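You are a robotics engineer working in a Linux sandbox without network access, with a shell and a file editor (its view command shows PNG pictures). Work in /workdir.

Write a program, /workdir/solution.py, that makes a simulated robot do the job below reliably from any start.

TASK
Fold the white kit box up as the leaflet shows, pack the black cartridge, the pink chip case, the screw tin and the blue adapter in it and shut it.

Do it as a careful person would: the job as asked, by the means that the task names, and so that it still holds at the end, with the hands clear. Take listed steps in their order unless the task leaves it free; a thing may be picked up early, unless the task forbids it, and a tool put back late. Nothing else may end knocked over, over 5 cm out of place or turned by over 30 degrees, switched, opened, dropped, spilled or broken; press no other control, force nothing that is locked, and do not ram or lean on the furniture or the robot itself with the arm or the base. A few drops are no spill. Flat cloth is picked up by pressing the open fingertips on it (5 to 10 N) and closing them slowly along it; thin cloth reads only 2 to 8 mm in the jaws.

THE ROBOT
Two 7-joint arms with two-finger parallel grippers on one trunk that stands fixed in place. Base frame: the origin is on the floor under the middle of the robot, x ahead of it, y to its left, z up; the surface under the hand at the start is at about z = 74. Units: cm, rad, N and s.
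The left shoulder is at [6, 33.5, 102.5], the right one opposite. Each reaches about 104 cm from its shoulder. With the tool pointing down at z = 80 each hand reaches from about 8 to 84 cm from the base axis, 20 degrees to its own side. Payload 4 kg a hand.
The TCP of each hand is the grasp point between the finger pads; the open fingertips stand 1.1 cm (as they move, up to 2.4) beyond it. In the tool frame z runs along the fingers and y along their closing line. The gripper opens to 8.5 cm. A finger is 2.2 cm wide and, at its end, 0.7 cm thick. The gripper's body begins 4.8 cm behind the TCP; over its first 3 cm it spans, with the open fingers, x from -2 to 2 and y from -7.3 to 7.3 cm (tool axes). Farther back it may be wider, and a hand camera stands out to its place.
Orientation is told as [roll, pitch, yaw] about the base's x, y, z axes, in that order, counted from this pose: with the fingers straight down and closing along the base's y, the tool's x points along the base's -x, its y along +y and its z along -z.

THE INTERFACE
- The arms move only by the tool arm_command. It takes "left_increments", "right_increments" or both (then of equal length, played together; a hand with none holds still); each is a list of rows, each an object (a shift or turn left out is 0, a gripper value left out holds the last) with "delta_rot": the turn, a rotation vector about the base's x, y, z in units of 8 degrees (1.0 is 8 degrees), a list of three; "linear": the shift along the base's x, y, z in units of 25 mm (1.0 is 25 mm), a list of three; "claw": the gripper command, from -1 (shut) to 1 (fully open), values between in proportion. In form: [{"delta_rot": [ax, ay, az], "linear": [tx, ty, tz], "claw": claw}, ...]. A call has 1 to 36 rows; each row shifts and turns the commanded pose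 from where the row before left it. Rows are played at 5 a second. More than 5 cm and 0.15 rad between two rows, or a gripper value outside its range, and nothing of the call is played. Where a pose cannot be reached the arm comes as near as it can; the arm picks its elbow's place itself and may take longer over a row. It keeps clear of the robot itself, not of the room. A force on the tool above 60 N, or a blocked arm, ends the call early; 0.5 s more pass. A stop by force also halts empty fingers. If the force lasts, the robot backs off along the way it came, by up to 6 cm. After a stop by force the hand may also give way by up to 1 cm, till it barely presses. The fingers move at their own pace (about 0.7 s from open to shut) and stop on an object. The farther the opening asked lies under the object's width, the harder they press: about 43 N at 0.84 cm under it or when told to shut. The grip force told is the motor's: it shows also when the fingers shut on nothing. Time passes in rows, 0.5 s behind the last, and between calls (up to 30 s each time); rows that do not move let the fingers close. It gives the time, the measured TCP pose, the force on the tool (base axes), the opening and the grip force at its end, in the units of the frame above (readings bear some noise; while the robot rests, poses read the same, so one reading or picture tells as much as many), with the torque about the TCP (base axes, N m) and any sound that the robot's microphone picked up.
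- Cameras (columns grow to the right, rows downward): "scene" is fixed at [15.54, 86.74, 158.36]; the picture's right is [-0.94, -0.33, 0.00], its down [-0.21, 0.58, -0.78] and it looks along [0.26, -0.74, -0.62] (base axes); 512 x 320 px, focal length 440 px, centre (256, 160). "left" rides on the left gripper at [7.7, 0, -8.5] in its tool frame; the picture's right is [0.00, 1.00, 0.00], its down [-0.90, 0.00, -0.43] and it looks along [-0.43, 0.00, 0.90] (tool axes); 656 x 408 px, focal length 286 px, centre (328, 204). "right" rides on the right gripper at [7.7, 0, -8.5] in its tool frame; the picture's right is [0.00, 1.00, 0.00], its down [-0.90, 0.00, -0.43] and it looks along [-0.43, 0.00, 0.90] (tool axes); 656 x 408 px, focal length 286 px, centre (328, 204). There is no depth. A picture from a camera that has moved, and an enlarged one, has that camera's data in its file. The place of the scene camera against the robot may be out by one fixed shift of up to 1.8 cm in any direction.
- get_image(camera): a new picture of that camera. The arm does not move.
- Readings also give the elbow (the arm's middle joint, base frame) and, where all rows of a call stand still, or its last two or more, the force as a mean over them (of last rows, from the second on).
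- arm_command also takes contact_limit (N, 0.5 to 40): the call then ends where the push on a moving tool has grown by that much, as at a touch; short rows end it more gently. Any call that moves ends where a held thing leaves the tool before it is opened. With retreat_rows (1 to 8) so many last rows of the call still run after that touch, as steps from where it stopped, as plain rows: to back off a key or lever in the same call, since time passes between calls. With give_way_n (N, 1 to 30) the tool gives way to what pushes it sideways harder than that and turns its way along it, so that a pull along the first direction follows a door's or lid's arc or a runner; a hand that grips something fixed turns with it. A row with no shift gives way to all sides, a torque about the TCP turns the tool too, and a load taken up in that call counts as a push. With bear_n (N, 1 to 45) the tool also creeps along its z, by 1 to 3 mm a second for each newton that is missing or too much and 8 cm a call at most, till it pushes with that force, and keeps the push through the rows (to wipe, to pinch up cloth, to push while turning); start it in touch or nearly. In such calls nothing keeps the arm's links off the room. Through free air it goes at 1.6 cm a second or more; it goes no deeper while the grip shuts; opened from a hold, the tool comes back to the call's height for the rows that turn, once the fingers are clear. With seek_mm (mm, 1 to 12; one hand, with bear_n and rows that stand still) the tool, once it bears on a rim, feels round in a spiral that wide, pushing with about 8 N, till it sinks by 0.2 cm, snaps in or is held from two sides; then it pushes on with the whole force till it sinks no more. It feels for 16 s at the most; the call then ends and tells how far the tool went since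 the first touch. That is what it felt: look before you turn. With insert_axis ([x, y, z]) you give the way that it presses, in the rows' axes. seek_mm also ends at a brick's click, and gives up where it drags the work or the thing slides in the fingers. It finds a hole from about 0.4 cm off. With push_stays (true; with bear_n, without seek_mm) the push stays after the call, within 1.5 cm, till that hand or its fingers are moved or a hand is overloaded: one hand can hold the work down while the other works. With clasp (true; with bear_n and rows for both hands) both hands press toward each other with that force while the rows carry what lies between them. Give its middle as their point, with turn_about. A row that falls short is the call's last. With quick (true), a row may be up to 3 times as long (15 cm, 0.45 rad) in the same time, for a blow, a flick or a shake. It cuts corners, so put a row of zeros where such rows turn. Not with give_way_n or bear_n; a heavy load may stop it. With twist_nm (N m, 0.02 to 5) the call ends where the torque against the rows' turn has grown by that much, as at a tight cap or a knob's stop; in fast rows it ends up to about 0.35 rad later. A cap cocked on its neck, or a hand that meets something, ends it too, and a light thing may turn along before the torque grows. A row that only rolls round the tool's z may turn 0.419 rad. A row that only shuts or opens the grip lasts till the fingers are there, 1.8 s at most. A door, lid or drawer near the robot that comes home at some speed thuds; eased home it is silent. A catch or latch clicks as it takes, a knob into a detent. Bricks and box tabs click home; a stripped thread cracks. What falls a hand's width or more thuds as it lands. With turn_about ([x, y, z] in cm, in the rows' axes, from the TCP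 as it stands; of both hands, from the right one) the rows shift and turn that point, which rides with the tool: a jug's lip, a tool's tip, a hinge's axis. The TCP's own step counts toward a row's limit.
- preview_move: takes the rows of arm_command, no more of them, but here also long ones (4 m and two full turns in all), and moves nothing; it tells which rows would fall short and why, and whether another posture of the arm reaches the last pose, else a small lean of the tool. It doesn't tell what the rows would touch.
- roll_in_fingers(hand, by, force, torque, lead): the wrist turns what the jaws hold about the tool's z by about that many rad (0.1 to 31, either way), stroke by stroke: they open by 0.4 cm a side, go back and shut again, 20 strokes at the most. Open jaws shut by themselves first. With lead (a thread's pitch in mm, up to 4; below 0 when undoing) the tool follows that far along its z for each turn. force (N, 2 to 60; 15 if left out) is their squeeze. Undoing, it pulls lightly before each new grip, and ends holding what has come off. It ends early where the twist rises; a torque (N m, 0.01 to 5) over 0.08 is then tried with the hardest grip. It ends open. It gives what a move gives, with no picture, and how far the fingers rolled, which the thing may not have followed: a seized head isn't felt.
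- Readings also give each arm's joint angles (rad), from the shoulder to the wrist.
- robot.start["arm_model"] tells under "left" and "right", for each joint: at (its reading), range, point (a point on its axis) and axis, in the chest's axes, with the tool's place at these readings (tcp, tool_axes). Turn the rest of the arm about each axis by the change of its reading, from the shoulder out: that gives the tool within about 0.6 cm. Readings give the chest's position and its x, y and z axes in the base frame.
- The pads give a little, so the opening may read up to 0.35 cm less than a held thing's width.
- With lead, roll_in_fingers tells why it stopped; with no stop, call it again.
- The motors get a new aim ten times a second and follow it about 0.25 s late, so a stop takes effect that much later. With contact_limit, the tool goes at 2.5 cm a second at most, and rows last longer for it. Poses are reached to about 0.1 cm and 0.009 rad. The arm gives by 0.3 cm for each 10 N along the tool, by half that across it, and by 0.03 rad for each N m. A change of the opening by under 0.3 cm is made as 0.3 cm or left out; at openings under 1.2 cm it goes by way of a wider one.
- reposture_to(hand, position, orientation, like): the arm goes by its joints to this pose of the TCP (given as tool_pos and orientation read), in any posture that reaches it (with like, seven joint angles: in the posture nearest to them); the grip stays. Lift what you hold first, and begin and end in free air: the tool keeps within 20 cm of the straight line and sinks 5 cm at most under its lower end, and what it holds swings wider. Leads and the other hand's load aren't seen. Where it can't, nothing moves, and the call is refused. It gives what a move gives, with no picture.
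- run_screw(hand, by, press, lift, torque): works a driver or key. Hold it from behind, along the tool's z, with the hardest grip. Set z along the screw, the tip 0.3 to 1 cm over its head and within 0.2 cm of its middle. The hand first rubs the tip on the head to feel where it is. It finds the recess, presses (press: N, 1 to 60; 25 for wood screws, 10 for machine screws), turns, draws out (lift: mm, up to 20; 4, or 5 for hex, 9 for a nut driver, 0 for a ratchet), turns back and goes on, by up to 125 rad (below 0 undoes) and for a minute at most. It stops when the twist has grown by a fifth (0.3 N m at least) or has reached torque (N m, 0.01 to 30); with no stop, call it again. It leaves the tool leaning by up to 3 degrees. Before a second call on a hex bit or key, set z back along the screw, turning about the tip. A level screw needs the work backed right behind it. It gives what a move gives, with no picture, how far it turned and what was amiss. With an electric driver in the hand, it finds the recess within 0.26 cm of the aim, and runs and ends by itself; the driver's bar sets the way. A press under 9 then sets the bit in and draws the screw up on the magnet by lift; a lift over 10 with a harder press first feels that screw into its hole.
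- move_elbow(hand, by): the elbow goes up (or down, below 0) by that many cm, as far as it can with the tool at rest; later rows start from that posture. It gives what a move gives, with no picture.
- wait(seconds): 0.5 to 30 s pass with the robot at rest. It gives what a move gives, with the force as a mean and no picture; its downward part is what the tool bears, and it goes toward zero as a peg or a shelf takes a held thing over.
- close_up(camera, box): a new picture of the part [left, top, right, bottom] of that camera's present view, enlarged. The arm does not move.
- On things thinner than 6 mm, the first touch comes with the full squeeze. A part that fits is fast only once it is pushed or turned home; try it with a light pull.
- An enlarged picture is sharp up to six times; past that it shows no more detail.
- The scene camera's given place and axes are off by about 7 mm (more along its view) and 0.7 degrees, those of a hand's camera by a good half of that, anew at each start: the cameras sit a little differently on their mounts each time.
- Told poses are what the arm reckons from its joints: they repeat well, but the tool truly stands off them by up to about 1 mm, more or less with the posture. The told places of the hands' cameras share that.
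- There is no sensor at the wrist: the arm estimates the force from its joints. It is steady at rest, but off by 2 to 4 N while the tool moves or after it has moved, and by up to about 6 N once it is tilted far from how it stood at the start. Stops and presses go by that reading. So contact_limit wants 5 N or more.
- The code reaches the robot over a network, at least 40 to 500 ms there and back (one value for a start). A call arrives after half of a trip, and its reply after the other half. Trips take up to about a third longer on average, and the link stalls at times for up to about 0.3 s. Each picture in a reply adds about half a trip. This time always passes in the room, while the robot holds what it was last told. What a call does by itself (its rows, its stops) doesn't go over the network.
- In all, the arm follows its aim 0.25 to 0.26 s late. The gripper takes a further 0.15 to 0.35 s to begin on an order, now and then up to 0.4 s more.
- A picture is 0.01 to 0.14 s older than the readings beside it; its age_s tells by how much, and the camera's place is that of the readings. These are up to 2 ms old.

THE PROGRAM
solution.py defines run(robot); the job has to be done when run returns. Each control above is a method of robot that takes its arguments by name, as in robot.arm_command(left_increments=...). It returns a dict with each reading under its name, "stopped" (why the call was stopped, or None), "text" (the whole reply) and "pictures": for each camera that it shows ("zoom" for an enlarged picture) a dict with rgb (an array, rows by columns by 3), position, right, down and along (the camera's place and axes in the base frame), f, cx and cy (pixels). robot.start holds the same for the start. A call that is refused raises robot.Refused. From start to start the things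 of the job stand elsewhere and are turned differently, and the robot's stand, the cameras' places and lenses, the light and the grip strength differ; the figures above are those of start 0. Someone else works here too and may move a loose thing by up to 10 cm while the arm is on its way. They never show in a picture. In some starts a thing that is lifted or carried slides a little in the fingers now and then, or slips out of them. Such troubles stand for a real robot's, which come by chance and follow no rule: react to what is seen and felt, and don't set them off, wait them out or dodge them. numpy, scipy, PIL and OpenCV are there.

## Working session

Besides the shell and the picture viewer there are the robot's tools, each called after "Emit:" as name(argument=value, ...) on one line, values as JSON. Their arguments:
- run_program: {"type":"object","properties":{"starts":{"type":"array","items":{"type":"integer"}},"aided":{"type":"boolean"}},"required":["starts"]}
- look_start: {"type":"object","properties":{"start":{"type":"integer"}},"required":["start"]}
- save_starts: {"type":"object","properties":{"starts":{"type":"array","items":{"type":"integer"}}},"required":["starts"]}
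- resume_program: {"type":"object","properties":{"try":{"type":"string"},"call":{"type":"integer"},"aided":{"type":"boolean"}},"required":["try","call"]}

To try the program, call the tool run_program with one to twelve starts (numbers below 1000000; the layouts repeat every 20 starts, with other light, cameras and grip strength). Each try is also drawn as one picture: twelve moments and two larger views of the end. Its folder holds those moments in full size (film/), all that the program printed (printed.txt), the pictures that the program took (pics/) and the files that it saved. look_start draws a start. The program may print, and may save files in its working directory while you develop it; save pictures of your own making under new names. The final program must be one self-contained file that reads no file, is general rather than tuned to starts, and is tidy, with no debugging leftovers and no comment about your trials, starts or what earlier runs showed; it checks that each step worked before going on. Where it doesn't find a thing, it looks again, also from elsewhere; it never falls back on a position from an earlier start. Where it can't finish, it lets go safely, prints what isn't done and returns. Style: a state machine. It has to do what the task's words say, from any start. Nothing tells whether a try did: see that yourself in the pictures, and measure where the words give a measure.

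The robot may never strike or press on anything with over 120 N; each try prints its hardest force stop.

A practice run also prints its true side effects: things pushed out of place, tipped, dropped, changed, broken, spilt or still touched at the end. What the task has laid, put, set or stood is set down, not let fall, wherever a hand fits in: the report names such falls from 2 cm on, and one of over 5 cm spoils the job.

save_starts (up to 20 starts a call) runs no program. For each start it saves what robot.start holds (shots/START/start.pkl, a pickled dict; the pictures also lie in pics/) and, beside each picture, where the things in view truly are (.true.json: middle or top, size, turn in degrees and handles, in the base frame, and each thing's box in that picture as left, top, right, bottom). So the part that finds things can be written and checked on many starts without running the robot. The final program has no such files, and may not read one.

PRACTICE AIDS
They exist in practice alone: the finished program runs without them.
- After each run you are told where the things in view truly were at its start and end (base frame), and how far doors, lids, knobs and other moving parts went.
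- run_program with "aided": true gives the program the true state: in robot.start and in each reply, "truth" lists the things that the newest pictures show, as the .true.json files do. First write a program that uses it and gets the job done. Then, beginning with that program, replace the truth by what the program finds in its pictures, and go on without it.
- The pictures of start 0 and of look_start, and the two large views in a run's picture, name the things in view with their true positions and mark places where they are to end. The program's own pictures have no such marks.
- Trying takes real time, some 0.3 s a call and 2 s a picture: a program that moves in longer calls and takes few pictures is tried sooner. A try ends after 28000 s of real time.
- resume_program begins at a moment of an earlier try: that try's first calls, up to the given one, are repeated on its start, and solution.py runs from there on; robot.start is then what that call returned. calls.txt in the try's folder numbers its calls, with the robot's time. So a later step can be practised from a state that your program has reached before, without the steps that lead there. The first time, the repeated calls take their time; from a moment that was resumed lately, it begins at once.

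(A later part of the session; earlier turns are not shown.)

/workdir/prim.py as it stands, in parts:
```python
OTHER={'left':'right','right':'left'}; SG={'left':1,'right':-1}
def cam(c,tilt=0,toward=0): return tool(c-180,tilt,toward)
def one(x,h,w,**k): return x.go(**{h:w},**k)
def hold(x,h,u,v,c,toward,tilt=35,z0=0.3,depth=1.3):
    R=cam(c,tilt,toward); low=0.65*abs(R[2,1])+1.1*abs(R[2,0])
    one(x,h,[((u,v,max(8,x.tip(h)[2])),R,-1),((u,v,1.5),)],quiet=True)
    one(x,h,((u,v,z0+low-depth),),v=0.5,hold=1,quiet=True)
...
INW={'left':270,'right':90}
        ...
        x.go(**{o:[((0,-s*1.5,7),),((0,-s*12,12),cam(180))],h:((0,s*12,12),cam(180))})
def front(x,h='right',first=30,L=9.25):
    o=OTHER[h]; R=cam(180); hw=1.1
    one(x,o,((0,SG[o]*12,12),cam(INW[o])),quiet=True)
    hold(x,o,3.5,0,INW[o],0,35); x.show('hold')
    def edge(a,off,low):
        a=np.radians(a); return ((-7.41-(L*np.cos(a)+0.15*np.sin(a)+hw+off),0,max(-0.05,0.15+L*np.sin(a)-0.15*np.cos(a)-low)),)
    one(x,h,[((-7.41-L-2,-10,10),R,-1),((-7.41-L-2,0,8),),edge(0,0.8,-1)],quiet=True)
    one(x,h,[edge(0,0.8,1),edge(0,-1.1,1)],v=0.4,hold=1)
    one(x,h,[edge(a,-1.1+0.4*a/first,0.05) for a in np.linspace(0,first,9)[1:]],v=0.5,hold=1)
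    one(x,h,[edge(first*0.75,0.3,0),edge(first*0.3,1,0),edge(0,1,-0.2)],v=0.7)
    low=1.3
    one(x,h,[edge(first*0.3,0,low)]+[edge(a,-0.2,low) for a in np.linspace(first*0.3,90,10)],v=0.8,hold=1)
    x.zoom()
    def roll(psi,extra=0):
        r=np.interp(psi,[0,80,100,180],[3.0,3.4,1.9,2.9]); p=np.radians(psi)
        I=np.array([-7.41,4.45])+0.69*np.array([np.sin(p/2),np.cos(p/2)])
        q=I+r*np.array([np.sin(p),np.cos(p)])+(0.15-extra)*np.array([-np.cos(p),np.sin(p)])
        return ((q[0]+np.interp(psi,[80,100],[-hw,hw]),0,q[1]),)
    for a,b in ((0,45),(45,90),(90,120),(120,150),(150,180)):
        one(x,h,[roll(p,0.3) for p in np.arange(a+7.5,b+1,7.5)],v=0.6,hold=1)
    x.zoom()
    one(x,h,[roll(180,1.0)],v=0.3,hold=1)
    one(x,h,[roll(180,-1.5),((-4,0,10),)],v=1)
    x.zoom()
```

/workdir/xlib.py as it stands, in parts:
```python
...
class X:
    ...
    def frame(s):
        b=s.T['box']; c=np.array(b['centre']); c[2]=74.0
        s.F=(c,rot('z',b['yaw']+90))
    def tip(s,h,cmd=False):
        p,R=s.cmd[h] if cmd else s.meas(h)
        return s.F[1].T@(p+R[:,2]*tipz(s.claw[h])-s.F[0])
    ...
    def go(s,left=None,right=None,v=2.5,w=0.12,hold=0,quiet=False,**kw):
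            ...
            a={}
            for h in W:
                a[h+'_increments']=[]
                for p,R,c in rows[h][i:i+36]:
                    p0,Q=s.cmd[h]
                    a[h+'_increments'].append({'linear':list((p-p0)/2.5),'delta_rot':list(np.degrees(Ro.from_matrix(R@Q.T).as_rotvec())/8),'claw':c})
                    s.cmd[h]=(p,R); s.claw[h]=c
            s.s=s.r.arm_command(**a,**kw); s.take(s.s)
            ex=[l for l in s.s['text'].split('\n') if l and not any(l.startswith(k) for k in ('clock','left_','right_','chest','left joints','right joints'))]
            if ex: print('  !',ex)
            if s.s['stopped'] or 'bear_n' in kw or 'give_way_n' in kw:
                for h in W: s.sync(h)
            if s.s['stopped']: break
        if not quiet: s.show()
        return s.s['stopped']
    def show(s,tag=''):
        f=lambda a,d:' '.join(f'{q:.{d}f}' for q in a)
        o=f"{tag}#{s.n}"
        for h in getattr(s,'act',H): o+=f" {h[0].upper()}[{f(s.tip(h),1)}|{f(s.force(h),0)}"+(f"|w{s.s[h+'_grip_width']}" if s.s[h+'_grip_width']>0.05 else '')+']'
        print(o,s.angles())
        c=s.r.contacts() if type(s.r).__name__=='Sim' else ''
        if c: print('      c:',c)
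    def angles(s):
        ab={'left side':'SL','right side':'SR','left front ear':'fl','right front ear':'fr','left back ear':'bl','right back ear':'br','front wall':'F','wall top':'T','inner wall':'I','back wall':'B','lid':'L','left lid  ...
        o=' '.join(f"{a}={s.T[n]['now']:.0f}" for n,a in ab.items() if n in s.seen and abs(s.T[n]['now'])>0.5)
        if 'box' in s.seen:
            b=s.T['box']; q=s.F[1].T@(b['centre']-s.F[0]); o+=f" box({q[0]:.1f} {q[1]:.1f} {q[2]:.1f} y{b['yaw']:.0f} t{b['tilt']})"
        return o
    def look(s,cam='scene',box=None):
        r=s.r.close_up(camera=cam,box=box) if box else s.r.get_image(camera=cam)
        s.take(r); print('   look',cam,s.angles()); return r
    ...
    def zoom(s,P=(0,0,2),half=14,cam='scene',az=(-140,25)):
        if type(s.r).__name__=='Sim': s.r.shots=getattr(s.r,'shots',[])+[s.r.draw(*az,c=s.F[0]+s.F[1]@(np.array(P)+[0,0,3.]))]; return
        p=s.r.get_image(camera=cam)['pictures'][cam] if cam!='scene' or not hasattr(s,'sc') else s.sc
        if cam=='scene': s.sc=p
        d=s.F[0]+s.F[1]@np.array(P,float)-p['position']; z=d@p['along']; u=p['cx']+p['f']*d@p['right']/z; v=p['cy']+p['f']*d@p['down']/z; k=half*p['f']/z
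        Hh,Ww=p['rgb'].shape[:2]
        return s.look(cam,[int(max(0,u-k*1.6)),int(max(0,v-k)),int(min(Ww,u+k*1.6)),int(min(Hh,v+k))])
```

```bash
cd /workdir && cat > e.py <<'E'
def run(robot):
    x=X(robot); x.look(); x.frame()
    h,o='right','left'; R=cam(180); hw=1.1; L=9.2
    one(x,o,((0,SG[o]*12,12),cam(INW[o])),quiet=True)
    hold(x,o,3.5,0,INW[o],0,35,depth=1.8); x.show('hold')
    def edge(a,off,low):
        a=np.radians(a); return ((-7.41-(L*np.cos(a)+0.15*np.sin(a)+hw+off),0,max(-0.05,0.15+L*np.sin(a)-0.15*np.cos(a)-low)),)
    one(x,h,[((-7.41-L-2,-10,10),R,-1),((-7.41-L-2,0,8),),edge(0,0.8,-1)],quiet=True)
    one(x,h,[edge(0,0.8,1)],v=0.4,hold=1)
    for p in (0.5,1.0,1.4):
        x.go(right=edge(0,-p,1),left=(None,),v=0.4,hold=1)
    for a in (1,2,4,7,12,20,30):
        x.go(right=edge(a,-1.4+0.4*a/30,0.05),left=(None,),v=0.4,hold=1)
    one(x,h,[edge(22,0.3,0),edge(9,1,0),edge(0,1,-0.2)],v=0.7)
E
./mk e.py
```

```text
(no output)
```

Emit:
resume_program(try="014_start2", call=43, aided=true)

```text
start 2: the program ran to its end; ended at 171 s after 17 calls; force stops 0; side effects: kit box is still touched; picture: runs/016_start2/film.png
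truly, at the start (base frame, cm): white kit box middle [40.0, 1.7, 74.1], turned -70.0 degrees; black cartridge middle [42.4, 26.7, 74.9], turned -58.0 degrees; white kit box inside top [40.1, 1.7, 74.3], turned -70.0 degrees; pink chip case middle [55.3, 27.5, 75.0], turned -51.0 degrees; screw tin middle [43.1, -23.8, 75.0], turned 172.0 degrees; blue adapter middle [32.4, -21.6, 74.8], turned 5.0 degrees; white kit box right side middle [43.6, -8.5, 74.1], turned to 0.0 degrees (shut 90.0, open 0.0); white kit box right back ear middle [52.6, -5.3, 74.1], turned to 0.0 degrees (shut 90.0, open 0.0); white kit box right front ear middle [34.4, -11.8, 74.1], turned to -0.0 degrees (shut 90.0, open 0.0); joystick cover middle [44.5, -38.0, 76.3], turned -88.0 degrees; white kit box right lid wing middle [61.1, -1.2, 74.1], turned to 0.0 degrees (shut 90.0, open 0.0); white kit box left back ear middle [45.3, 15.0, 74.1], turned to 0.0 degrees (shut 90.0, open 0.0); white kit box left lid wing middle [54.5, 17.3, 74.1], turned to 0.0 degrees (shut 90.0, open 0.0); white kit box back wall middle [49.0, 4.9, 74.1], turned to -0.0 degrees (shut 90.0, open 0.0); white kit box left side middle [36.3, 11.9, 74.1], turned to 0.0 degrees (shut 90.0, open 0.0); fire button middle [32.5, -34.5, 75.4], turned -90.0 degrees
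truly, at the end (base frame, cm): white kit box middle [40.7, 1.7, 74.1], turned -70.0 degrees; black cartridge middle [42.4, 26.7, 74.9], turned -58.0 degrees; white kit box inside top [40.8, 1.7, 74.3], turned -70.0 degrees; pink chip case middle [55.3, 27.5, 75.0], turned -51.0 degrees; screw tin middle [43.1, -23.8, 75.0], turned 172.0 degrees; blue adapter middle [32.4, -21.6, 74.8], turned 5.0 degrees; white kit box inner wall middle [27.0, -3.2, 74.5], turned to -0.3 degrees (shut 90.0, open 0.0); white kit box back wall middle [49.7, 4.9, 74.1], turned to 0.3 degrees (shut 90.0, open 0.0); white kit box left back ear middle [45.3, 10.5, 76.8], turned to 82.5 degrees (shut 90.0, open 0.0); white kit box right back ear middle [49.9, -2.2, 76.7], turned to 81.3 degrees (shut 90.0, open 0.0); white kit box wall top middle [29.3, -2.4, 74.4], turned to -0.6 degrees (shut 90.0, open 0.0); white kit box front wall middle [31.6, -1.6, 74.3], turned to 2.9 degrees (shut 90.0, open 0.0); white kit box left side middle [37.6, 10.3, 76.3], turned to 77.2 degrees (shut 90.0, open 0.0); white kit box right side middle [43.7, -6.9, 76.3], turned to 78.1 degrees (shut 90.0, open 0.0); white kit box left front ear middle [31.5, 5.3, 76.8], turned to 82.9 degrees (shut 90.0, open 0.0); white kit box right front ear middle [35.8, -6.9, 76.8], turned to 81.8 degrees (shut 90.0, open 0.0)
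truly, parts that move: white kit box right side turns from 90 (shut) to 0 (open) degrees: 0 at the start, 0 to 78.1 on the way, 78.1 at the end; white kit box right back ear turns from 90 (shut) to 0 (open) degrees: 0 at the start, 0 to 81.3 on the way, 81.3 at the end; white kit box right front ear turns from 90 (shut) to 0 (open) degrees: -0 at the start, -0 to 81.8 on the way, 81.8 at the end; white kit box right lid wing turns from 90 (shut) to 0 (open) degrees: 0 at the start, 0 to 0 on the way, 0 at the end; white kit box left back ear turns from 90 (shut) to 0 (open) degrees: 0 at the start, 0 to 82.5 on the way, 82.5 at the end; white kit box left lid wing turns from 90 (shut) to 0 (open) degrees: 0 at the start, 0 to 0 on the way, 0 at the end; white kit box back wall turns from 90 (shut) to 0 (open) degrees: -0 at the start, -0 to 0.3 on the way, 0.3 at the end; white kit box left side turns from 90 (shut) to 0 (open) degrees: 0 at the start, 0 to 77.3 on the way, 77.2 at the end
   look scene SL=77 SR=78 fl=83 fr=82 bl=82 br=81 box(40.1 1.7 74.1 y-70 t0)
hold#4 L[3.5 -0.1 0.4|-1 7 30] SL=77 SR=78 fl=83 fr=82 bl=82 br=81 box(0.0 0.0 0.1 y-70 t0)
#6 R[-18.4 0.0 -0.0|0 -1 2] SL=77 SR=78 fl=83 fr=82 bl=82 br=81 box(-0.0 -0.1 0.1 y-70 t0)
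#7 L[3.5 -0.1 0.4|1 5 30] R[-17.5 -0.0 0.0|-9 0 8] SL=77 SR=78 fl=83 fr=82 bl=82 br=81 box(0.1 -0.1 0.1 y-70 t0)
#8 L[3.6 -0.1 0.4|2 5 29] R[-17.5 -0.0 0.0|-16 1 8] SL=77 SR=78 fl=83 fr=82 bl=82 br=81 box(0.1 -0.1 0.1 y-70 t0)
#9 L[3.8 -0.2 0.4|4 3 27] R[-17.2 -0.1 -0.0|-19 0 10] SL=77 SR=78 fl=83 fr=82 bl=82 br=81 box(0.4 -0.1 0.1 y-70 t0)
#10 L[3.9 -0.3 0.4|5 3 27] R[-17.2 -0.1 0.0|-17 0 4] SL=77 SR=78 fl=83 fr=82 bl=82 br=81 box(0.4 -0.1 0.1 y-70 t0)
#11 L[3.9 -0.3 0.4|6 3 27] R[-17.1 -0.1 0.0|-16 -0 2] SL=77 SR=78 fl=83 fr=82 bl=82 br=81 box(0.5 -0.2 0.1 y-70 t0)
#12 L[3.9 -0.3 0.4|6 3 27] R[-17.1 -0.1 0.4|-14 1 1] SL=77 SR=78 fl=83 fr=82 bl=82 br=81 F=2 box(0.5 -0.2 0.1 y-70 t0)
#13 L[4.0 -0.3 0.4|6 3 27] R[-17.0 -0.2 0.9|-12 -0 1] SL=77 SR=78 fl=83 fr=82 bl=82 br=81 F=3 T=3 I=2 box(0.5 -0.2 0.1 y-70 t0)
#14 L[4.0 -0.3 0.4|6 2 27] R[-16.9 -0.1 1.7|-11 -1 2] SL=77 SR=78 fl=83 fr=82 bl=82 br=81 F=5 T=6 I=5 box(0.6 -0.2 0.1 y-70 t0)
#15 L[4.0 -0.3 0.4|6 2 27] R[-16.5 -0.1 3.0|-9 -2 2] SL=77 SR=78 fl=83 fr=82 bl=82 br=81 F=10 T=11 I=10 box(0.6 -0.2 0.1 y-70 t0)
#16 L[4.0 -0.3 0.4|6 3 27] R[-15.7 -0.1 4.5|-5 -1 1] SL=77 SR=78 fl=83 fr=82 bl=82 br=81 F=19 T=12 I=11 box(0.6 -0.2 0.1 y-70 t0)
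#17 R[-18.6 0.0 0.2|1 -1 2] SL=77 SR=78 fl=83 fr=82 bl=82 br=81 F=3 T=-1 box(0.6 -0.2 0.1 y-70 t0)
```

```bash
cd /workdir
python3 - <<'E'
s=open('prim.py').read()
i=s.index('def front(')
s=s[:i]+'''def front_up(x,h='right',first=42,L=9.15):
    o=OTHER[h]; R=cam(180); hw=1.1
    one(x,o,((0,SG[o]*12,12),cam(INW[o])),quiet=True)
    hold(x,o,3.5,0,INW[o],0,35,depth=1.8); H0=x.tip(o,True)
    def edge(a,off,low):
        a=np.radians(a); return ((-7.41-(L*np.cos(a)+0.15*np.sin(a)+hw+off),0,max(-0.05,0.15+L*np.sin(a)-0.15*np.cos(a)-low)),)
    def both(W,P,**k): x.go(**{h:W,o:[(H0-[p,0,0],) for p in P]},**k)
    one(x,h,[((-7.41-L-2,-10,10),R,-1),((-7.41-L-2,0,8),),edge(0,0.8,-1),edge(0,0.8,1)],quiet=True)
    both([edge(0,0,1),edge(0,-1.2,1)],[0,0.8],v=0.4,hold=1)
    A=np.linspace(0,first,9)[1:]
    both([edge(a,-1.2+0.4*a/first,0.05) for a in A],0.8-0.5*A/first,v=0.6,hold=3)
    both([edge(first*0.75,0.3,0),edge(first*0.3,1,0),edge(0,1,-0.2)],[0],v=0.7)
    low=1.2
    one(x,h,[edge(first*0.3,0,low)]+[edge(a,-0.4,low) for a in np.linspace(first*0.3,50,6)],v=0.8,hold=1)
    one(x,h,[edge(a,-0.3,low) for a in np.linspace(60,85,4)],v=0.8,hold=1)
    x.zoom()
def front_roll(x,h='right'):
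    hw=1.1
    def roll(psi,extra=0):
        r=np.interp(psi,[0,80,100,180],[3.0,3.4,1.9,2.9]); p=np.radians(psi)
        I=np.array([-7.41,4.45])+0.69*np.array([np.sin(p/2),np.cos(p/2)])
        q=I+r*np.array([np.sin(p),np.cos(p)])+(0.15-extra)*np.array([-np.cos(p),np.sin(p)])
        return ((q[0]+np.interp(psi,[80,100],[-hw,hw]),0,q[1]),)
    for a,b in ((0,45),(45,90),(90,120),(120,150),(150,180)):
        one(x,h,[roll(p,0.3) for p in np.arange(a+7.5,b+1,7.5)],v=0.6,hold=1)
        if b==120: x.zoom()
    x.zoom()
    one(x,h,[roll(180,1.0)],v=0.3,hold=1)
    one(x,h,[roll(180,-1.5),((-4,0,10),)],v=1)
    x.zoom()
'''
open('prim.py','w').write(s)
E
cat > e.py <<'E'
def run(robot):
    x=X(robot); x.look(); x.frame()
    front_up(x); front_roll(x)
E
./mk e.py
```

```text
(no output)
```

Emit:
resume_program(try="014_start2", call=43, aided=true)

```text
start 2: the program ran to its end; ended at 185 s after 22 calls; force stops 0; side effects: kit box is still touched; picture: runs/017_start2/film.png
truly, at the start (base frame, cm): white kit box middle [40.0, 1.7, 74.1], turned -70.0 degrees; black cartridge middle [42.4, 26.7, 74.9], turned -58.0 degrees; white kit box inside top [40.1, 1.7, 74.3], turned -70.0 degrees; pink chip case middle [55.3, 27.5, 75.0], turned -51.0 degrees; screw tin middle [43.1, -23.8, 75.0], turned 172.0 degrees; blue adapter middle [32.4, -21.6, 74.8], turned 5.0 degrees; white kit box right side middle [43.6, -8.5, 74.1], turned to 0.0 degrees (shut 90.0, open 0.0); white kit box right back ear middle [52.6, -5.3, 74.1], turned to 0.0 degrees (shut 90.0, open 0.0); white kit box right front ear middle [34.4, -11.8, 74.1], turned to -0.0 degrees (shut 90.0, open 0.0); joystick cover middle [44.5, -38.0, 76.3], turned -88.0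 degrees; white kit box right lid wing middle [61.1, -1.2, 74.1], turned to 0.0 degrees (shut 90.0, open 0.0); white kit box left back ear middle [45.3, 15.0, 74.1], turned to 0.0 degrees (shut 90.0, open 0.0); white kit box left lid wing middle [54.5, 17.3, 74.1], turned to 0.0 degrees (shut 90.0, open 0.0); white kit box back wall middle [49.0, 4.9, 74.1], turned to -0.0 degrees (shut 90.0, open 0.0); white kit box left side middle [36.3, 11.9, 74.1], turned to 0.0 degrees (shut 90.0, open 0.0); fire button middle [32.5, -34.5, 75.4], turned -90.0 degrees
truly, at the end (base frame, cm): white kit box middle [40.3, 1.5, 74.1], turned -70.0 degrees; black cartridge middle [42.4, 26.7, 74.9], turned -58.0 degrees; white kit box inside top [40.4, 1.6, 74.3], turned -70.0 degrees; pink chip case middle [55.3, 27.5, 75.0], turned -51.0 degrees; screw tin middle [43.1, -23.8, 75.0], turned 172.0 degrees; blue adapter middle [32.4, -21.6, 74.8], turned 5.0 degrees; white kit box back wall middle [49.3, 4.8, 74.1], turned to 0.3 degrees (shut 90.0, open 0.0); white kit box left back ear middle [44.9, 10.4, 76.8], turned to 82.5 degrees (shut 90.0, open 0.0); white kit box right back ear middle [49.6, -2.3, 76.7], turned to 81.3 degrees (shut 90.0, open 0.0); white kit box left side middle [37.2, 10.1, 76.3], turned to 77.2 degrees (shut 90.0, open 0.0); white kit box right side middle [43.4, -7.0, 76.3], turned to 78.1 degrees (shut 90.0, open 0.0); white kit box left front ear middle [31.1, 5.1, 76.8], turned to 82.9 degrees (shut 90.0, open 0.0); white kit box right front ear middle [35.5, -7.1, 76.8], turned to 81.8 degrees (shut 90.0, open 0.0); white kit box front wall middle [31.3, -1.7, 74.2], turned to 2.1 degrees (shut 90.0, open 0.0); white kit box lid middle [57.8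, 7.9, 74.2], turned to -0.3 degrees (shut 90.0, open 0.0); white kit box wall top middle [28.9, -2.6, 74.3], turned to -0.3 degrees (shut 90.0, open 0.0)
truly, parts that move: white kit box right side turns from 90 (shut) to 0 (open) degrees: 0 at the start, 0 to 78.1 on the way, 78.1 at the end; white kit box right back ear turns from 90 (shut) to 0 (open) degrees: 0 at the start, 0 to 81.3 on the way, 81.3 at the end; white kit box right front ear turns from 90 (shut) to 0 (open) degrees: -0 at the start, -0 to 81.8 on the way, 81.8 at the end; white kit box right lid wing turns from 90 (shut) to 0 (open) degrees: 0 at the start, 0 to 0 on the way, 0 at the end; white kit box left back ear turns from 90 (shut) to 0 (open) degrees: 0 at the start, 0 to 82.5 on the way, 82.5 at the end; white kit box left lid wing turns from 90 (shut) to 0 (open) degrees: 0 at the start, 0 to 0 on the way, 0 at the end; white kit box back wall turns from 90 (shut) to 0 (open) degrees: -0 at the start, -0 to 0.3 on the way, 0.3 at the end; white kit box left side turns from 90 (shut) to 0 (open) degrees: 0 at the start, 0 to 77.3 on the way, 77.2 at the end
   look scene SL=77 SR=78 fl=83 fr=82 bl=82 br=81 box(40.1 1.7 74.1 y-70 t0)
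#6 L[3.4 -0.1 0.4|10 6 28] R[-17.5 0.0 -0.0|-18 2 10] SL=77 SR=78 fl=83 fr=82 bl=82 br=81 box(0.1 -0.1 0.1 y-70 t0)
#7 L[3.5 -0.1 0.4|5 6 28] R[-14.6 0.0 6.1|-0 0 0] SL=77 SR=78 fl=83 fr=82 bl=82 br=81 F=2 I=-1 box(0.2 -0.2 0.1 y-70 t0)
#8 L[3.5 -0.2 0.4|-0 7 28] R[-18.7 0.1 0.1|1 -1 1] SL=77 SR=78 fl=83 fr=82 bl=82 br=81 F=2 I=-1 box(0.2 -0.2 0.1 y-70 t0)
#9 R[-14.1 0.1 5.9|-1 -0 1] SL=77 SR=78 fl=83 fr=82 bl=82 br=81 F=2 I=-1 box(0.2 -0.2 0.1 y-70 t0)
#10 R[-9.1 -0.0 8.0|-0 0 0] SL=77 SR=78 fl=83 fr=82 bl=82 br=81 F=2 I=-1 box(0.2 -0.2 0.1 y-70 t0)
   look scene SL=77 SR=78 fl=83 fr=82 bl=82 br=81 F=2 I=-1 box(0.2 -0.2 0.1 y-70 t0)
#12 R[-5.8 -0.0 7.3|0 -1 2] SL=77 SR=78 fl=83 fr=82 bl=82 br=81 F=2 I=-1 box(0.2 -0.2 0.1 y-70 t0)
#13 R[-4.2 0.0 4.8|-0 -0 1] SL=77 SR=78 fl=83 fr=82 bl=82 br=81 F=2 I=-1 box(0.2 -0.2 0.1 y-70 t0)
#14 R[-3.9 -0.0 3.6|1 2 1] SL=77 SR=78 fl=83 fr=82 bl=82 br=81 F=2 I=-1 box(0.2 -0.2 0.1 y-70 t0)
   look scene SL=77 SR=78 fl=83 fr=82 bl=82 br=81 F=2 I=-1 box(0.2 -0.2 0.1 y-70 t0)
#16 R[-4.5 -0.0 2.3|-0 1 1] SL=77 SR=78 fl=83 fr=82 bl=82 br=81 F=2 I=-1 box(0.2 -0.2 0.1 y-70 t0)
#17 R[-5.8 -0.0 1.6|1 0 0] SL=77 SR=78 fl=83 fr=82 bl=82 br=81 F=2 I=-1 box(0.2 -0.2 0.1 y-70 t0)
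   look scene SL=77 SR=78 fl=83 fr=82 bl=82 br=81 F=2 I=-1 box(0.2 -0.2 0.1 y-70 t0)
#19 R[-6.4 0.0 1.6|-1 -0 2] SL=77 SR=78 fl=83 fr=82 bl=82 br=81 F=2 I=-1 box(0.2 -0.2 0.1 y-70 t0)
#20 R[-4.0 0.0 10.0|-1 1 1] SL=77 SR=78 fl=83 fr=82 bl=82 br=81 F=2 box(0.1 -0.3 0.1 y-70 t0)
   look scene SL=77 SR=78 fl=83 fr=82 bl=82 br=81 F=2 box(0.1 -0.3 0.1 y-70 t0)
```

```bash
cd /workdir && python3 - <<'E'
s=open('prim.py').read()
i=s.index("    both([edge(0,0,1),edge(0,-1.2,1)]"); j=s.index('def front_roll')
s=s[:i]+'''    both([edge(0,0,1),edge(0,-1.3,1)],[0,0.8],v=0.4,hold=1,quiet=True)
    A=np.linspace(0,24,7)[1:]
    both([edge(a,-1.3,0.05) for a in A],0.8-0.3*A/24,v=0.6,hold=8)
    both([edge(18,0.3,0),edge(8,1,0),edge(0,1,1)],[0],v=0.7)
    both([edge(0,0,1),edge(0,-1.0,1)],[0,0.6],v=0.4,hold=1)
    for A in (np.linspace(5,25,5),np.linspace(30,50,5)):
        both([edge(a,-1.1,np.interp(a,[0,25,50],[0.4,0.4,0.6])) for a in A],0.6-0.4*A/50,v=0.7,hold=1)
    A=np.linspace(55,85,6)
    both([edge(a,np.interp(a,[50,85],[-1.1,-0.3]),np.interp(a,[50,85],[0.6,1.8])) for a in A],[0],v=0.7,hold=1)
    x.zoom()
'''+s[j:]
open('prim.py','w').write(s)
E
./mk e.py
```

```text
(no output)
```

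Emit:
resume_program(try="014_start2", call=43, aided=true)

```text
start 2: the program ran to its end; ended at 192 s after 24 calls; force stops 1, the hardest at 61 N; side effects: kit box is still touched; picture: runs/018_start2/film.png
truly, at the start (base frame, cm): white kit box middle [40.0, 1.7, 74.1], turned -70.0 degrees; black cartridge middle [42.4, 26.7, 74.9], turned -58.0 degrees; white kit box inside top [40.1, 1.7, 74.3], turned -70.0 degrees; pink chip case middle [55.3, 27.5, 75.0], turned -51.0 degrees; screw tin middle [43.1, -23.8, 75.0], turned 172.0 degrees; blue adapter middle [32.4, -21.6, 74.8], turned 5.0 degrees; white kit box right side middle [43.6, -8.5, 74.1], turned to 0.0 degrees (shut 90.0, open 0.0); white kit box right back ear middle [52.6, -5.3, 74.1], turned to 0.0 degrees (shut 90.0, open 0.0); white kit box right front ear middle [34.4, -11.8, 74.1], turned to -0.0 degrees (shut 90.0, open 0.0); joystick cover middle [44.5, -38.0, 76.3], turned -88.0 degrees; white kit box right lid wing middle [61.1, -1.2, 74.1], turned to 0.0 degrees (shut 90.0, open 0.0); white kit box left back ear middle [45.3, 15.0, 74.1], turned to 0.0 degrees (shut 90.0, open 0.0); white kit box left lid wing middle [54.5, 17.3, 74.1], turned to 0.0 degrees (shut 90.0, open 0.0); white kit box back wall middle [49.0, 4.9, 74.1], turned to -0.0 degrees (shut 90.0, open 0.0); white kit box left side middle [36.3, 11.9, 74.1], turned to 0.0 degrees (shut 90.0, open 0.0); fire button middle [32.5, -34.5, 75.4], turned -90.0 degrees
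truly, at the end (base frame, cm): white kit box middle [39.0, 1.1, 74.1], turned -70.0 degrees; black cartridge middle [42.4, 26.7, 74.9], turned -58.0 degrees; white kit box inside top [39.1, 1.1, 74.3], turned -70.0 degrees; pink chip case middle [55.3, 27.5, 75.0], turned -51.0 degrees; screw tin middle [43.1, -23.8, 75.0], turned 172.0 degrees; blue adapter middle [32.4, -21.6, 74.8], turned 5.0 degrees; white kit box back wall middle [48.0, 4.3, 74.1], turned to 0.1 degrees (shut 90.0, open 0.0); white kit box left back ear middle [43.8, 9.6, 76.5], turned to 82.3 degrees (shut 90.0, open 0.0); white kit box right back ear middle [48.2, -2.5, 76.5], turned to 81.1 degrees (shut 90.0, open 0.0); white kit box inner wall middle [31.1, -1.8, 79.7], turned to 29.9 degrees (shut 90.0, open 0.0); white kit box right side middle [42.0, -7.3, 76.3], turned to 83.8 degrees (shut 90.0, open 0.0); white kit box left side middle [36.0, 9.4, 76.3], turned to 84.5 degrees (shut 90.0, open 0.0); white kit box wall top middle [29.6, -2.3, 77.9], turned to 51.7 degrees (shut 90.0, open 0.0); white kit box front wall middle [30.7, -1.9, 75.9], turned to 52.2 degrees (shut 90.0, open 0.0); white kit box left front ear middle [29.9, 4.4, 76.5], turned to 83.0 degrees (shut 90.0, open 0.0); white kit box lid middle [56.5, 7.3, 74.2], turned to -0.0 degrees (shut 90.0, open 0.0)
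truly, parts that move: white kit box right side turns from 90 (shut) to 0 (open) degrees: 0 at the start, 0 to 90 on the way, 83.8 at the end; white kit box right back ear turns from 90 (shut) to 0 (open) degrees: 0 at the start, 0 to 81.3 on the way, 81.1 at the end; white kit box right front ear turns from 90 (shut) to 0 (open) degrees: -0 at the start, -0 to 110.8 on the way, 89.5 at the end; white kit box right lid wing turns from 90 (shut) to 0 (open) degrees: 0 at the start, 0 to 0 on the way, 0 at the end; white kit box left back ear turns from 90 (shut) to 0 (open) degrees: 0 at the start, 0 to 82.5 on the way, 82.3 at the end; white kit box left lid wing turns from 90 (shut) to 0 (open) degrees: 0 at the start, 0 to 0 on the way, 0 at the end; white kit box back wall turns from 90 (shut) to 0 (open) degrees: -0 at the start, -0 to 0.3 on the way, 0.1 at the end; white kit box left side turns from 90 (shut) to 0 (open) degrees: 0 at the start, 0 to 90 on the way, 84.5 at the end
   look scene SL=77 SR=78 fl=83 fr=82 bl=82 br=81 box(40.1 1.7 74.1 y-70 t0)
#7 L[3.6 -0.2 0.4|8 4 27] R[-16.0 -0.1 3.7|-9 -1 4] SL=77 SR=78 fl=83 fr=82 bl=82 br=81 F=3 T=30 I=15 box(0.2 -0.2 0.1 y-70 t0)
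#8 L[3.6 -0.2 0.4|1 5 28] R[-18.6 -0.0 -0.0|-0 0 2] SL=77 SR=78 fl=83 fr=82 bl=82 br=81 T=11 box(0.2 -0.2 0.1 y-70 t0)
#9 L[3.6 -0.2 0.4|9 3 27] R[-17.3 0.0 0.0|-13 -0 5] SL=77 SR=78 fl=83 fr=82 bl=82 br=81 T=11 box(0.2 -0.2 0.1 y-70 t0)
#10 L[3.6 -0.2 0.4|7 3 27] R[-15.9 -0.0 3.4|-4 -0 1] SL=77 SR=78 fl=83 fr=82 bl=82 br=81 F=12 T=26 I=9 box(0.2 -0.2 0.1 y-70 t0)
#11 L[3.6 -0.2 0.4|4 3 27] R[-13.3 -0.0 6.5|-2 0 0] SL=77 SR=78 fl=83 fr=82 bl=82 br=81 F=39 T=25 I=9 box(0.2 -0.2 0.1 y-70 t0)
#12 L[3.6 -0.2 0.4|1 4 27] R[-9.2 -0.1 7.5|-3 -1 2] SL=77 SR=78 fl=84 fr=85 bl=82 br=81 F=72 T=24 I=8 box(0.2 -0.2 0.1 y-70 t0)
   look scene SL=77 SR=78 fl=84 fr=85 bl=82 br=81 F=72 T=23 I=7 box(0.2 -0.2 0.1 y-70 t0)
#14 R[-5.7 -0.1 7.4|-2 -2 4] SL=77 SR=78 fl=104 fr=104 bl=82 br=81 F=93 T=29 I=10 box(0.2 -0.2 0.1 y-70 t0)
#15 R[-4.3 -0.1 5.1|-6 -1 11] SL=81 SR=81 fl=110 fr=110 bl=82 br=81 F=93 T=54 I=29 box(0.2 -0.2 0.1 y-70 t0)
#16 R[-4.1 -0.0 4.8|-10 -3 29] SL=83 SR=83 fl=110 fr=110 bl=82 br=81 F=93 T=56 I=34 box(0.2 -0.2 0.1 y-70 t0)
   look scene SL=83 SR=83 fl=111 fr=110 bl=82 br=81 F=92 T=57 I=32 box(0.2 -0.2 0.1 y-70 t0)
#18 R[-4.1 -0.0 4.7|-5 -5 48] SL=85 SR=85 fl=111 fr=111 bl=82 br=81 F=92 T=63 I=30 box(0.2 -0.2 0.1 y-70 t0)
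  ! ['stops so far: 1, the hardest at 61 N', 'stopped in row 5 (right hand): the force on the tool passed its limit at 61 N (the readings are from after the stop); the commanded pose is now the measured one']
#19 R[-4.2 -0.0 4.6|-3 2 4] SL=89 SR=88 fl=99 fr=97 bl=82 br=81 F=89 T=74 I=23 box(0.2 -0.2 0.1 y-70 t0)
   look scene SL=88 SR=87 fl=92 fr=93 bl=82 br=81 F=91 T=69 I=23 box(0.2 -0.2 0.1 y-70 t0)
  ! ['stops so far: 1, the hardest at 61 N']
#21 R[-5.8 0.0 1.9|4 -1 7] SL=90 SR=90 fl=90 fr=90 bl=82 br=81 F=88 T=97 I=61 box(-1.2 -0.2 0.1 y-70 t0)
  ! ['stops so far: 1, the hardest at 61 N']
#22 R[-3.8 -0.1 9.9|0 -1 1] SL=84 SR=84 fl=83 bl=82 br=81 F=52 T=52 I=30 box(-1.2 -0.2 0.1 y-70 t0)
   look scene SL=84 SR=84 fl=83 bl=82 br=81 F=52 T=52 I=30 box(-1.2 -0.2 0.1 y-70 t0)
```

```bash
cd /workdir
python3 - <<'E'
s=open('prim.py').read()
i=s.index("def front_up")
s=s[:i]+'''def front_up(x,h='right',L=9.15):
    o=OTHER[h]; R=cam(INW[h]); hw=0.6
    one(x,o,((0,SG[o]*12,12),cam(INW[o])),quiet=True)
    hold(x,o,3.5,0,INW[o],0,35,depth=1.8); H0=x.tip(o,True)
    def edge(a,off,low):
        a=np.radians(a); return ((-7.41-(L*np.cos(a)+0.15*np.sin(a)+hw+off),0,max(-0.05,0.15+L*np.sin(a)-0.15*np.cos(a)-low)),)
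    def both(W,P,**k): x.go(**{h:W,o:[(H0-[p,0,0],) for p in P]},**k)
    one(x,h,[((-7.41-L-2,-10,10),R,-1),((-7.41-L-2,0,8),),edge(0,0.8,-1),edge(0,0.8,1)],quiet=True)
    both([edge(0,0,1),edge(0,-1.3,1)],[0,0.8],v=0.4,hold=1,quiet=True)
    A=np.linspace(0,24,7)[1:]
    both([edge(a,-1.3,0.05) for a in A],0.8-0.3*A/24,v=0.6,hold=8)
    both([edge(18,0.3,0),edge(8,1.3,0),edge(0,1.3,1)],[0],v=0.7)
    both([edge(0,0,1),edge(0,-0.7,1)],[0,0.6],v=0.4,hold=1,quiet=True)
    for A in (np.linspace(5,25,5),np.linspace(30,50,5)):
        both([edge(a,-1.1,np.interp(a,[0,25,50],[0.4,0.4,0.6])) for a in A],0.6-0.4*A/50,v=0.7,hold=1)
    A=np.linspace(55,85,6)
    both([edge(a,np.interp(a,[50,85],[-1.1,-0.3]),np.interp(a,[50,85],[0.6,1.8])) for a in A],[0],v=0.7,hold=1)
def front_roll(x,h='right'):
    def at(u,z,w=0): return ((u-w/2,0,z),None,w/4.25-1)
    one(x,h,[at(-6.6,7.5),at(-5.4,7.0)],v=0.6,hold=1)
    one(x,h,[at(-4.6,6.2),at(-4.2,5.3)],v=0.6,hold=1)
    one(x,h,[at(-5.0,4.9)],v=0.4,hold=1)
    one(x,h,[at(-5.2,4.3)],v=0.4,hold=1)
    x.zoom()
    for w in (1.5,3,4.2): one(x,h,[at(-5.2,4.3,w)],v=0.4,hold=3)
    for u,z in ((-5.1,3.6),(-5.0,2.8),(-5.0,2.0),(-5.0,1.2)):
        one(x,h,[at(u,z,4.2)],v=0.4,hold=1)
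    x.zoom()
    for w in (3,2,1.4,0.8):
        one(x,h,[at(-7.06+w/2,1.0,w)],v=0.3,hold=4)
    one(x,h,[at(-7.06+1.5,1.0,3)],v=0.3,hold=4)
    one(x,h,[at(-7.06+1.5,9.0,3)])
    x.zoom()
'''
open('prim.py','w').write(s)
s=open('xlib.py').read()
s=s.replace("""o=' '.join(f"{a}={s.T[n]['now']:.0f}" for n,a in ab.items() if n in s.seen and abs(s.T[n]['now'])>0.5)""","""last=s.__dict__.setdefault('last',{}); o=' '.join(f"{a}={s.T[n]['now']:.0f}" for n,a in ab.items() if n in s.seen and abs(s.T[n]['now']-last.get(n,0))>1)
        last.update({n:s.T[n]['now'] for n in ab if n in s.seen and abs(s.T[n]['now']-last.get(n,0))>1})""")
s=s.replace("""o+=f" box({q[0]:.1f} {q[1]:.1f} {q[2]:.1f} y{b['yaw']:.0f} t{b['tilt']})\"""","""t=f" box({q[0]:.1f} {q[1]:.1f} {q[2]:.1f} y{b['yaw']:.0f} t{b['tilt']})"; o+=t*(t!=last.get('b')); last['b']=t""")
s=s.replace("('clock','left_','right_','chest','left joints','right joints')","('clock','left_','right_','chest','left joints','right joints','stops so far')")
open('xlib.py','w').write(s)
E
./mk e.py
```

```text
(no output)
```

Emit:
resume_program(try="014_start2", call=43, aided=true)

```text
start 2: the program ran to its end; ended at 206 s after 33 calls; force stops 0; side effects: kit box is still touched; picture: runs/019_start2/film.png
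truly, at the start (base frame, cm): white kit box middle [40.0, 1.7, 74.1], turned -70.0 degrees; black cartridge middle [42.4, 26.7, 74.9], turned -58.0 degrees; white kit box inside top [40.1, 1.7, 74.3], turned -70.0 degrees; pink chip case middle [55.3, 27.5, 75.0], turned -51.0 degrees; screw tin middle [43.1, -23.8, 75.0], turned 172.0 degrees; blue adapter middle [32.4, -21.6, 74.8], turned 5.0 degrees; white kit box right side middle [43.6, -8.5, 74.1], turned to 0.0 degrees (shut 90.0, open 0.0); white kit box right back ear middle [52.6, -5.3, 74.1], turned to 0.0 degrees (shut 90.0, open 0.0); white kit box right front ear middle [34.4, -11.8, 74.1], turned to -0.0 degrees (shut 90.0, open 0.0); joystick cover middle [44.5, -38.0, 76.3], turned -88.0 degrees; white kit box right lid wing middle [61.1, -1.2, 74.1], turned to 0.0 degrees (shut 90.0, open 0.0); white kit box left back ear middle [45.3, 15.0, 74.1], turned to 0.0 degrees (shut 90.0, open 0.0); white kit box left lid wing middle [54.5, 17.3, 74.1], turned to 0.0 degrees (shut 90.0, open 0.0); white kit box back wall middle [49.0, 4.9, 74.1], turned to -0.0 degrees (shut 90.0, open 0.0); white kit box left side middle [36.3, 11.9, 74.1], turned to 0.0 degrees (shut 90.0, open 0.0); fire button middle [32.5, -34.5, 75.4], turned -90.0 degrees
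truly, at the end (base frame, cm): white kit box middle [40.5, 1.5, 74.1], turned -70.0 degrees; black cartridge middle [42.4, 26.7, 74.9], turned -58.0 degrees; white kit box inside top [40.7, 1.6, 74.3], turned -70.0 degrees; pink chip case middle [55.3, 27.5, 75.0], turned -51.0 degrees; screw tin middle [43.1, -23.8, 75.0], turned 172.0 degrees; blue adapter middle [32.4, -21.6, 74.8], turned 5.0 degrees; white kit box back wall middle [49.5, 4.8, 74.1], turned to 0.3 degrees (shut 90.0, open 0.0); white kit box left back ear middle [45.1, 10.4, 76.8], turned to 82.4 degrees (shut 90.0, open 0.0); white kit box right back ear middle [49.9, -2.2, 76.7], turned to 81.3 degrees (shut 90.0, open 0.0); white kit box left side middle [37.4, 10.1, 76.3], turned to 77.2 degrees (shut 90.0, open 0.0); white kit box right side middle [43.7, -7.0, 76.3], turned to 78.1 degrees (shut 90.0, open 0.0); white kit box left front ear middle [31.4, 5.1, 76.8], turned to 82.9 degrees (shut 90.0, open 0.0); white kit box right front ear middle [35.8, -7.1, 76.8], turned to 81.7 degrees (shut 90.0, open 0.0); white kit box front wall middle [31.6, -1.8, 74.2], turned to -0.0 degrees (shut 90.0, open 0.0); white kit box wall top middle [29.2, -2.7, 74.2], turned to 12.6 degrees (shut 90.0, open 0.0); white kit box inner wall middle [27.0, -3.5, 74.7], turned to -0.8 degrees (shut 90.0, open 0.0)
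truly, parts that move: white kit box right side turns from 90 (shut) to 0 (open) degrees: 0 at the start, 0 to 78.1 on the way, 78.1 at the end; white kit box right back ear turns from 90 (shut) to 0 (open) degrees: 0 at the start, 0 to 81.3 on the way, 81.3 at the end; white kit box right front ear turns from 90 (shut) to 0 (open) degrees: -0 at the start, -0 to 81.8 on the way, 81.7 at the end; white kit box right lid wing turns from 90 (shut) to 0 (open) degrees: 0 at the start, 0 to 0 on the way, 0 at the end; white kit box left back ear turns from 90 (shut) to 0 (open) degrees: 0 at the start, 0 to 82.5 on the way, 82.4 at the end; white kit box left lid wing turns from 90 (shut) to 0 (open) degrees: 0 at the start, 0 to 0 on the way, 0 at the end; white kit box back wall turns from 90 (shut) to 0 (open) degrees: -0 at the start, -0 to 0.3 on the way, 0.3 at the end; white kit box left side turns from 90 (shut) to 0 (open) degrees: 0 at the start, 0 to 77.3 on the way, 77.2 at the end
   look scene SL=77 SR=78 fl=83 fr=82 bl=82 br=81 box(40.1 1.7 74.1 y-70 t0)
#7 L[3.5 -0.2 0.4|7 5 27] R[-15.6 -0.1 3.6|-9 -1 5] F=5 T=24 I=15 box(0.2 -0.2 0.1 y-70 t0)
#8 L[3.5 -0.2 0.4|1 5 28] R[-18.3 0.0 -0.0|1 1 3] F=-0 T=8 I=-0
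#10 L[3.8 -0.3 0.4|8 2 26] R[-15.6 -0.2 3.4|-7 -1 5] F=6 T=32 I=14 box(0.4 -0.3 0.1 y-70 t0)
#11 L[3.8 -0.3 0.4|5 2 26] R[-12.8 0.0 6.5|-0 1 1] F=-0 T=13 I=-1
#12 L[3.8 -0.3 0.4|2 3 27] R[-8.5 0.0 7.4|-1 -0 2] 
#13 R[-5.3 0.0 7.0|-0 0 1]  box(0.4 -0.4 0.1 y-70 t0)
#14 R[-4.0 0.1 5.3|-0 -0 2] 
#15 R[-4.8 0.1 4.9|0 1 1] 
#16 R[-5.1 0.1 4.3|-0 -0 2] 
   look scene 
#18 R[-5.7 0.1 4.3|-0 -0 2|w1.47] 
#19 R[-6.5 0.1 4.3|0 -1 1|w2.99] 
#20 R[-7.1 0.0 4.3|-2 -1 2|w4.2] 
#21 R[-7.0 0.0 3.6|-0 0 0|w4.2] 
#22 R[-7.0 0.0 2.8|-1 -0 2|w4.2] 
#23 R[-6.9 0.1 1.9|-1 -0 0|w4.2] 
#24 R[-6.9 0.0 1.1|0 0 1|w4.2] 
   look scene  box(0.3 -0.3 0.1 y-70 t0)
#26 R[-6.9 0.0 1.0|0 0 1|w2.99] 
#27 R[-6.8 -0.0 1.0|0 -0 1|w2.0] 
#28 R[-6.9 -0.0 1.0|0 -1 1|w1.41] 
#29 R[-6.9 0.0 1.0|0 -1 1|w0.77] 
#30 R[-6.8 0.1 1.0|-0 0 1|w2.97] 
#31 R[-6.9 0.1 8.9|1 -0 1|w2.97] 
   look scene
```

```bash
cd /workdir && python3 - <<'E'
s=open('prim.py').read()
i=s.index("def front_up")
s=s[:i]+'''def chain(F,c,s=2.6):
    "tip (u,z) whose narrow face or lower corner bears on the inner wall"
    d=lambda a:np.array([-np.cos(np.radians(a)),np.sin(np.radians(a))]); p=F+c
    I=np.array([-7.41,0.15])+4.3*d(F)+0.69*d(F+min(90,0.7*c))+0.15*d(p-90)
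    q=I+s*d(p); e=I+4.15*d(p)
    return min(q[0],e[0]),q[1]
def front_up(x,h='right',L=9.15):
    o=OTHER[h]; R=cam(180); hw=1.1
    one(x,o,((0,SG[o]*12,12),cam(INW[o])),quiet=True)
    hold(x,o,3.5,0,INW[o],0,35,depth=1.8); H0=x.tip(o,True)
    def edge(a,off,low):
        a=np.radians(a); return ((-7.41-(L*np.cos(a)+0.15*np.sin(a)+hw+off),0,max(-0.05,0.15+L*np.sin(a)-0.15*np.cos(a)-low)),)
    def both(W,P,**k): x.go(**{h:W,o:[(H0-[p,0,0],) for p in P]},**k)
    def on(F,c,s,push): u,z=chain(F,c,s); return ((u-hw+push,0,z),)
    one(x,h,[((-7.41-L-2,-10,10),R,-1),((-7.41-L-2,0,8),),edge(0,0.8,-1),edge(0,0.8,1)],quiet=True)
    both([edge(0,0,1),edge(0,-1.3,1)],[0,0.8],v=0.4,hold=1,quiet=True)
    A=np.linspace(0,24,7)[1:]
    both([edge(a,-1.3,0.05) for a in A],0.8-0.3*A/24,v=0.6,hold=8)
    both([edge(18,0.3,0),edge(8,1.3,0),edge(0,1.3,1)],[0],v=0.7)
    both([edge(0,0,1),edge(0,-0.8,1)],[0,0.5],v=0.4,hold=1,quiet=True)
    both([on(0,c,s,0.9) for c,s in ((20,2),(30,2.4),(40,2.6),(50,2.6))],[0.5],v=0.6,hold=1)
    both([on(F,c,2.6,0.7) for F,c in ((2,60),(4,70),(8,78))],[0.4],v=0.6,hold=1)
    both([on(F,c,2.6,0.5) for F,c in ((15,80),(25,82),(35,84))],[0.3],v=0.6,hold=1)
    both([on(F,c,2.6,0.2) for F,c in ((45,85),(55,86),(65,87),(75,88))],[0],v=0.6,hold=1)
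def front_roll(x,h='right'):
    def at(u,z,w=0): return ((u-w/2,0,z),None,w/4.25-1)
    one(x,h,[at(-5.3,5.0)],v=0.6,hold=1)
    one(x,h,[((-5.1,0,4.6),cam(INW[h]))],v=0.6,hold=1)
    one(x,h,[at(-5.1,4.2)],v=0.4,hold=1)
    x.zoom()
    for w in (2,4.2): one(x,h,[at(-5.1,4.2,w)],v=0.4,hold=3)
    for u,z in ((-5.1,3.6),(-5.0,2.8),(-5.0,2.0),(-5.0,1.2)):
        one(x,h,[at(u,z,4.2)],v=0.4,hold=1)
    x.zoom()
    for w in (3,2,1.4,0.8):
        one(x,h,[at(-7.06+w/2,1.0,w)],v=0.3,hold=4)
    one(x,h,[at(-7.06+1.5,1.0,3)],v=0.3,hold=4)
    one(x,h,[at(-7.06+1.5,9.0,3)])
    x.zoom()
'''
open('prim.py','w').write(s)
E
./mk e.py
```

```text
(no output)
```

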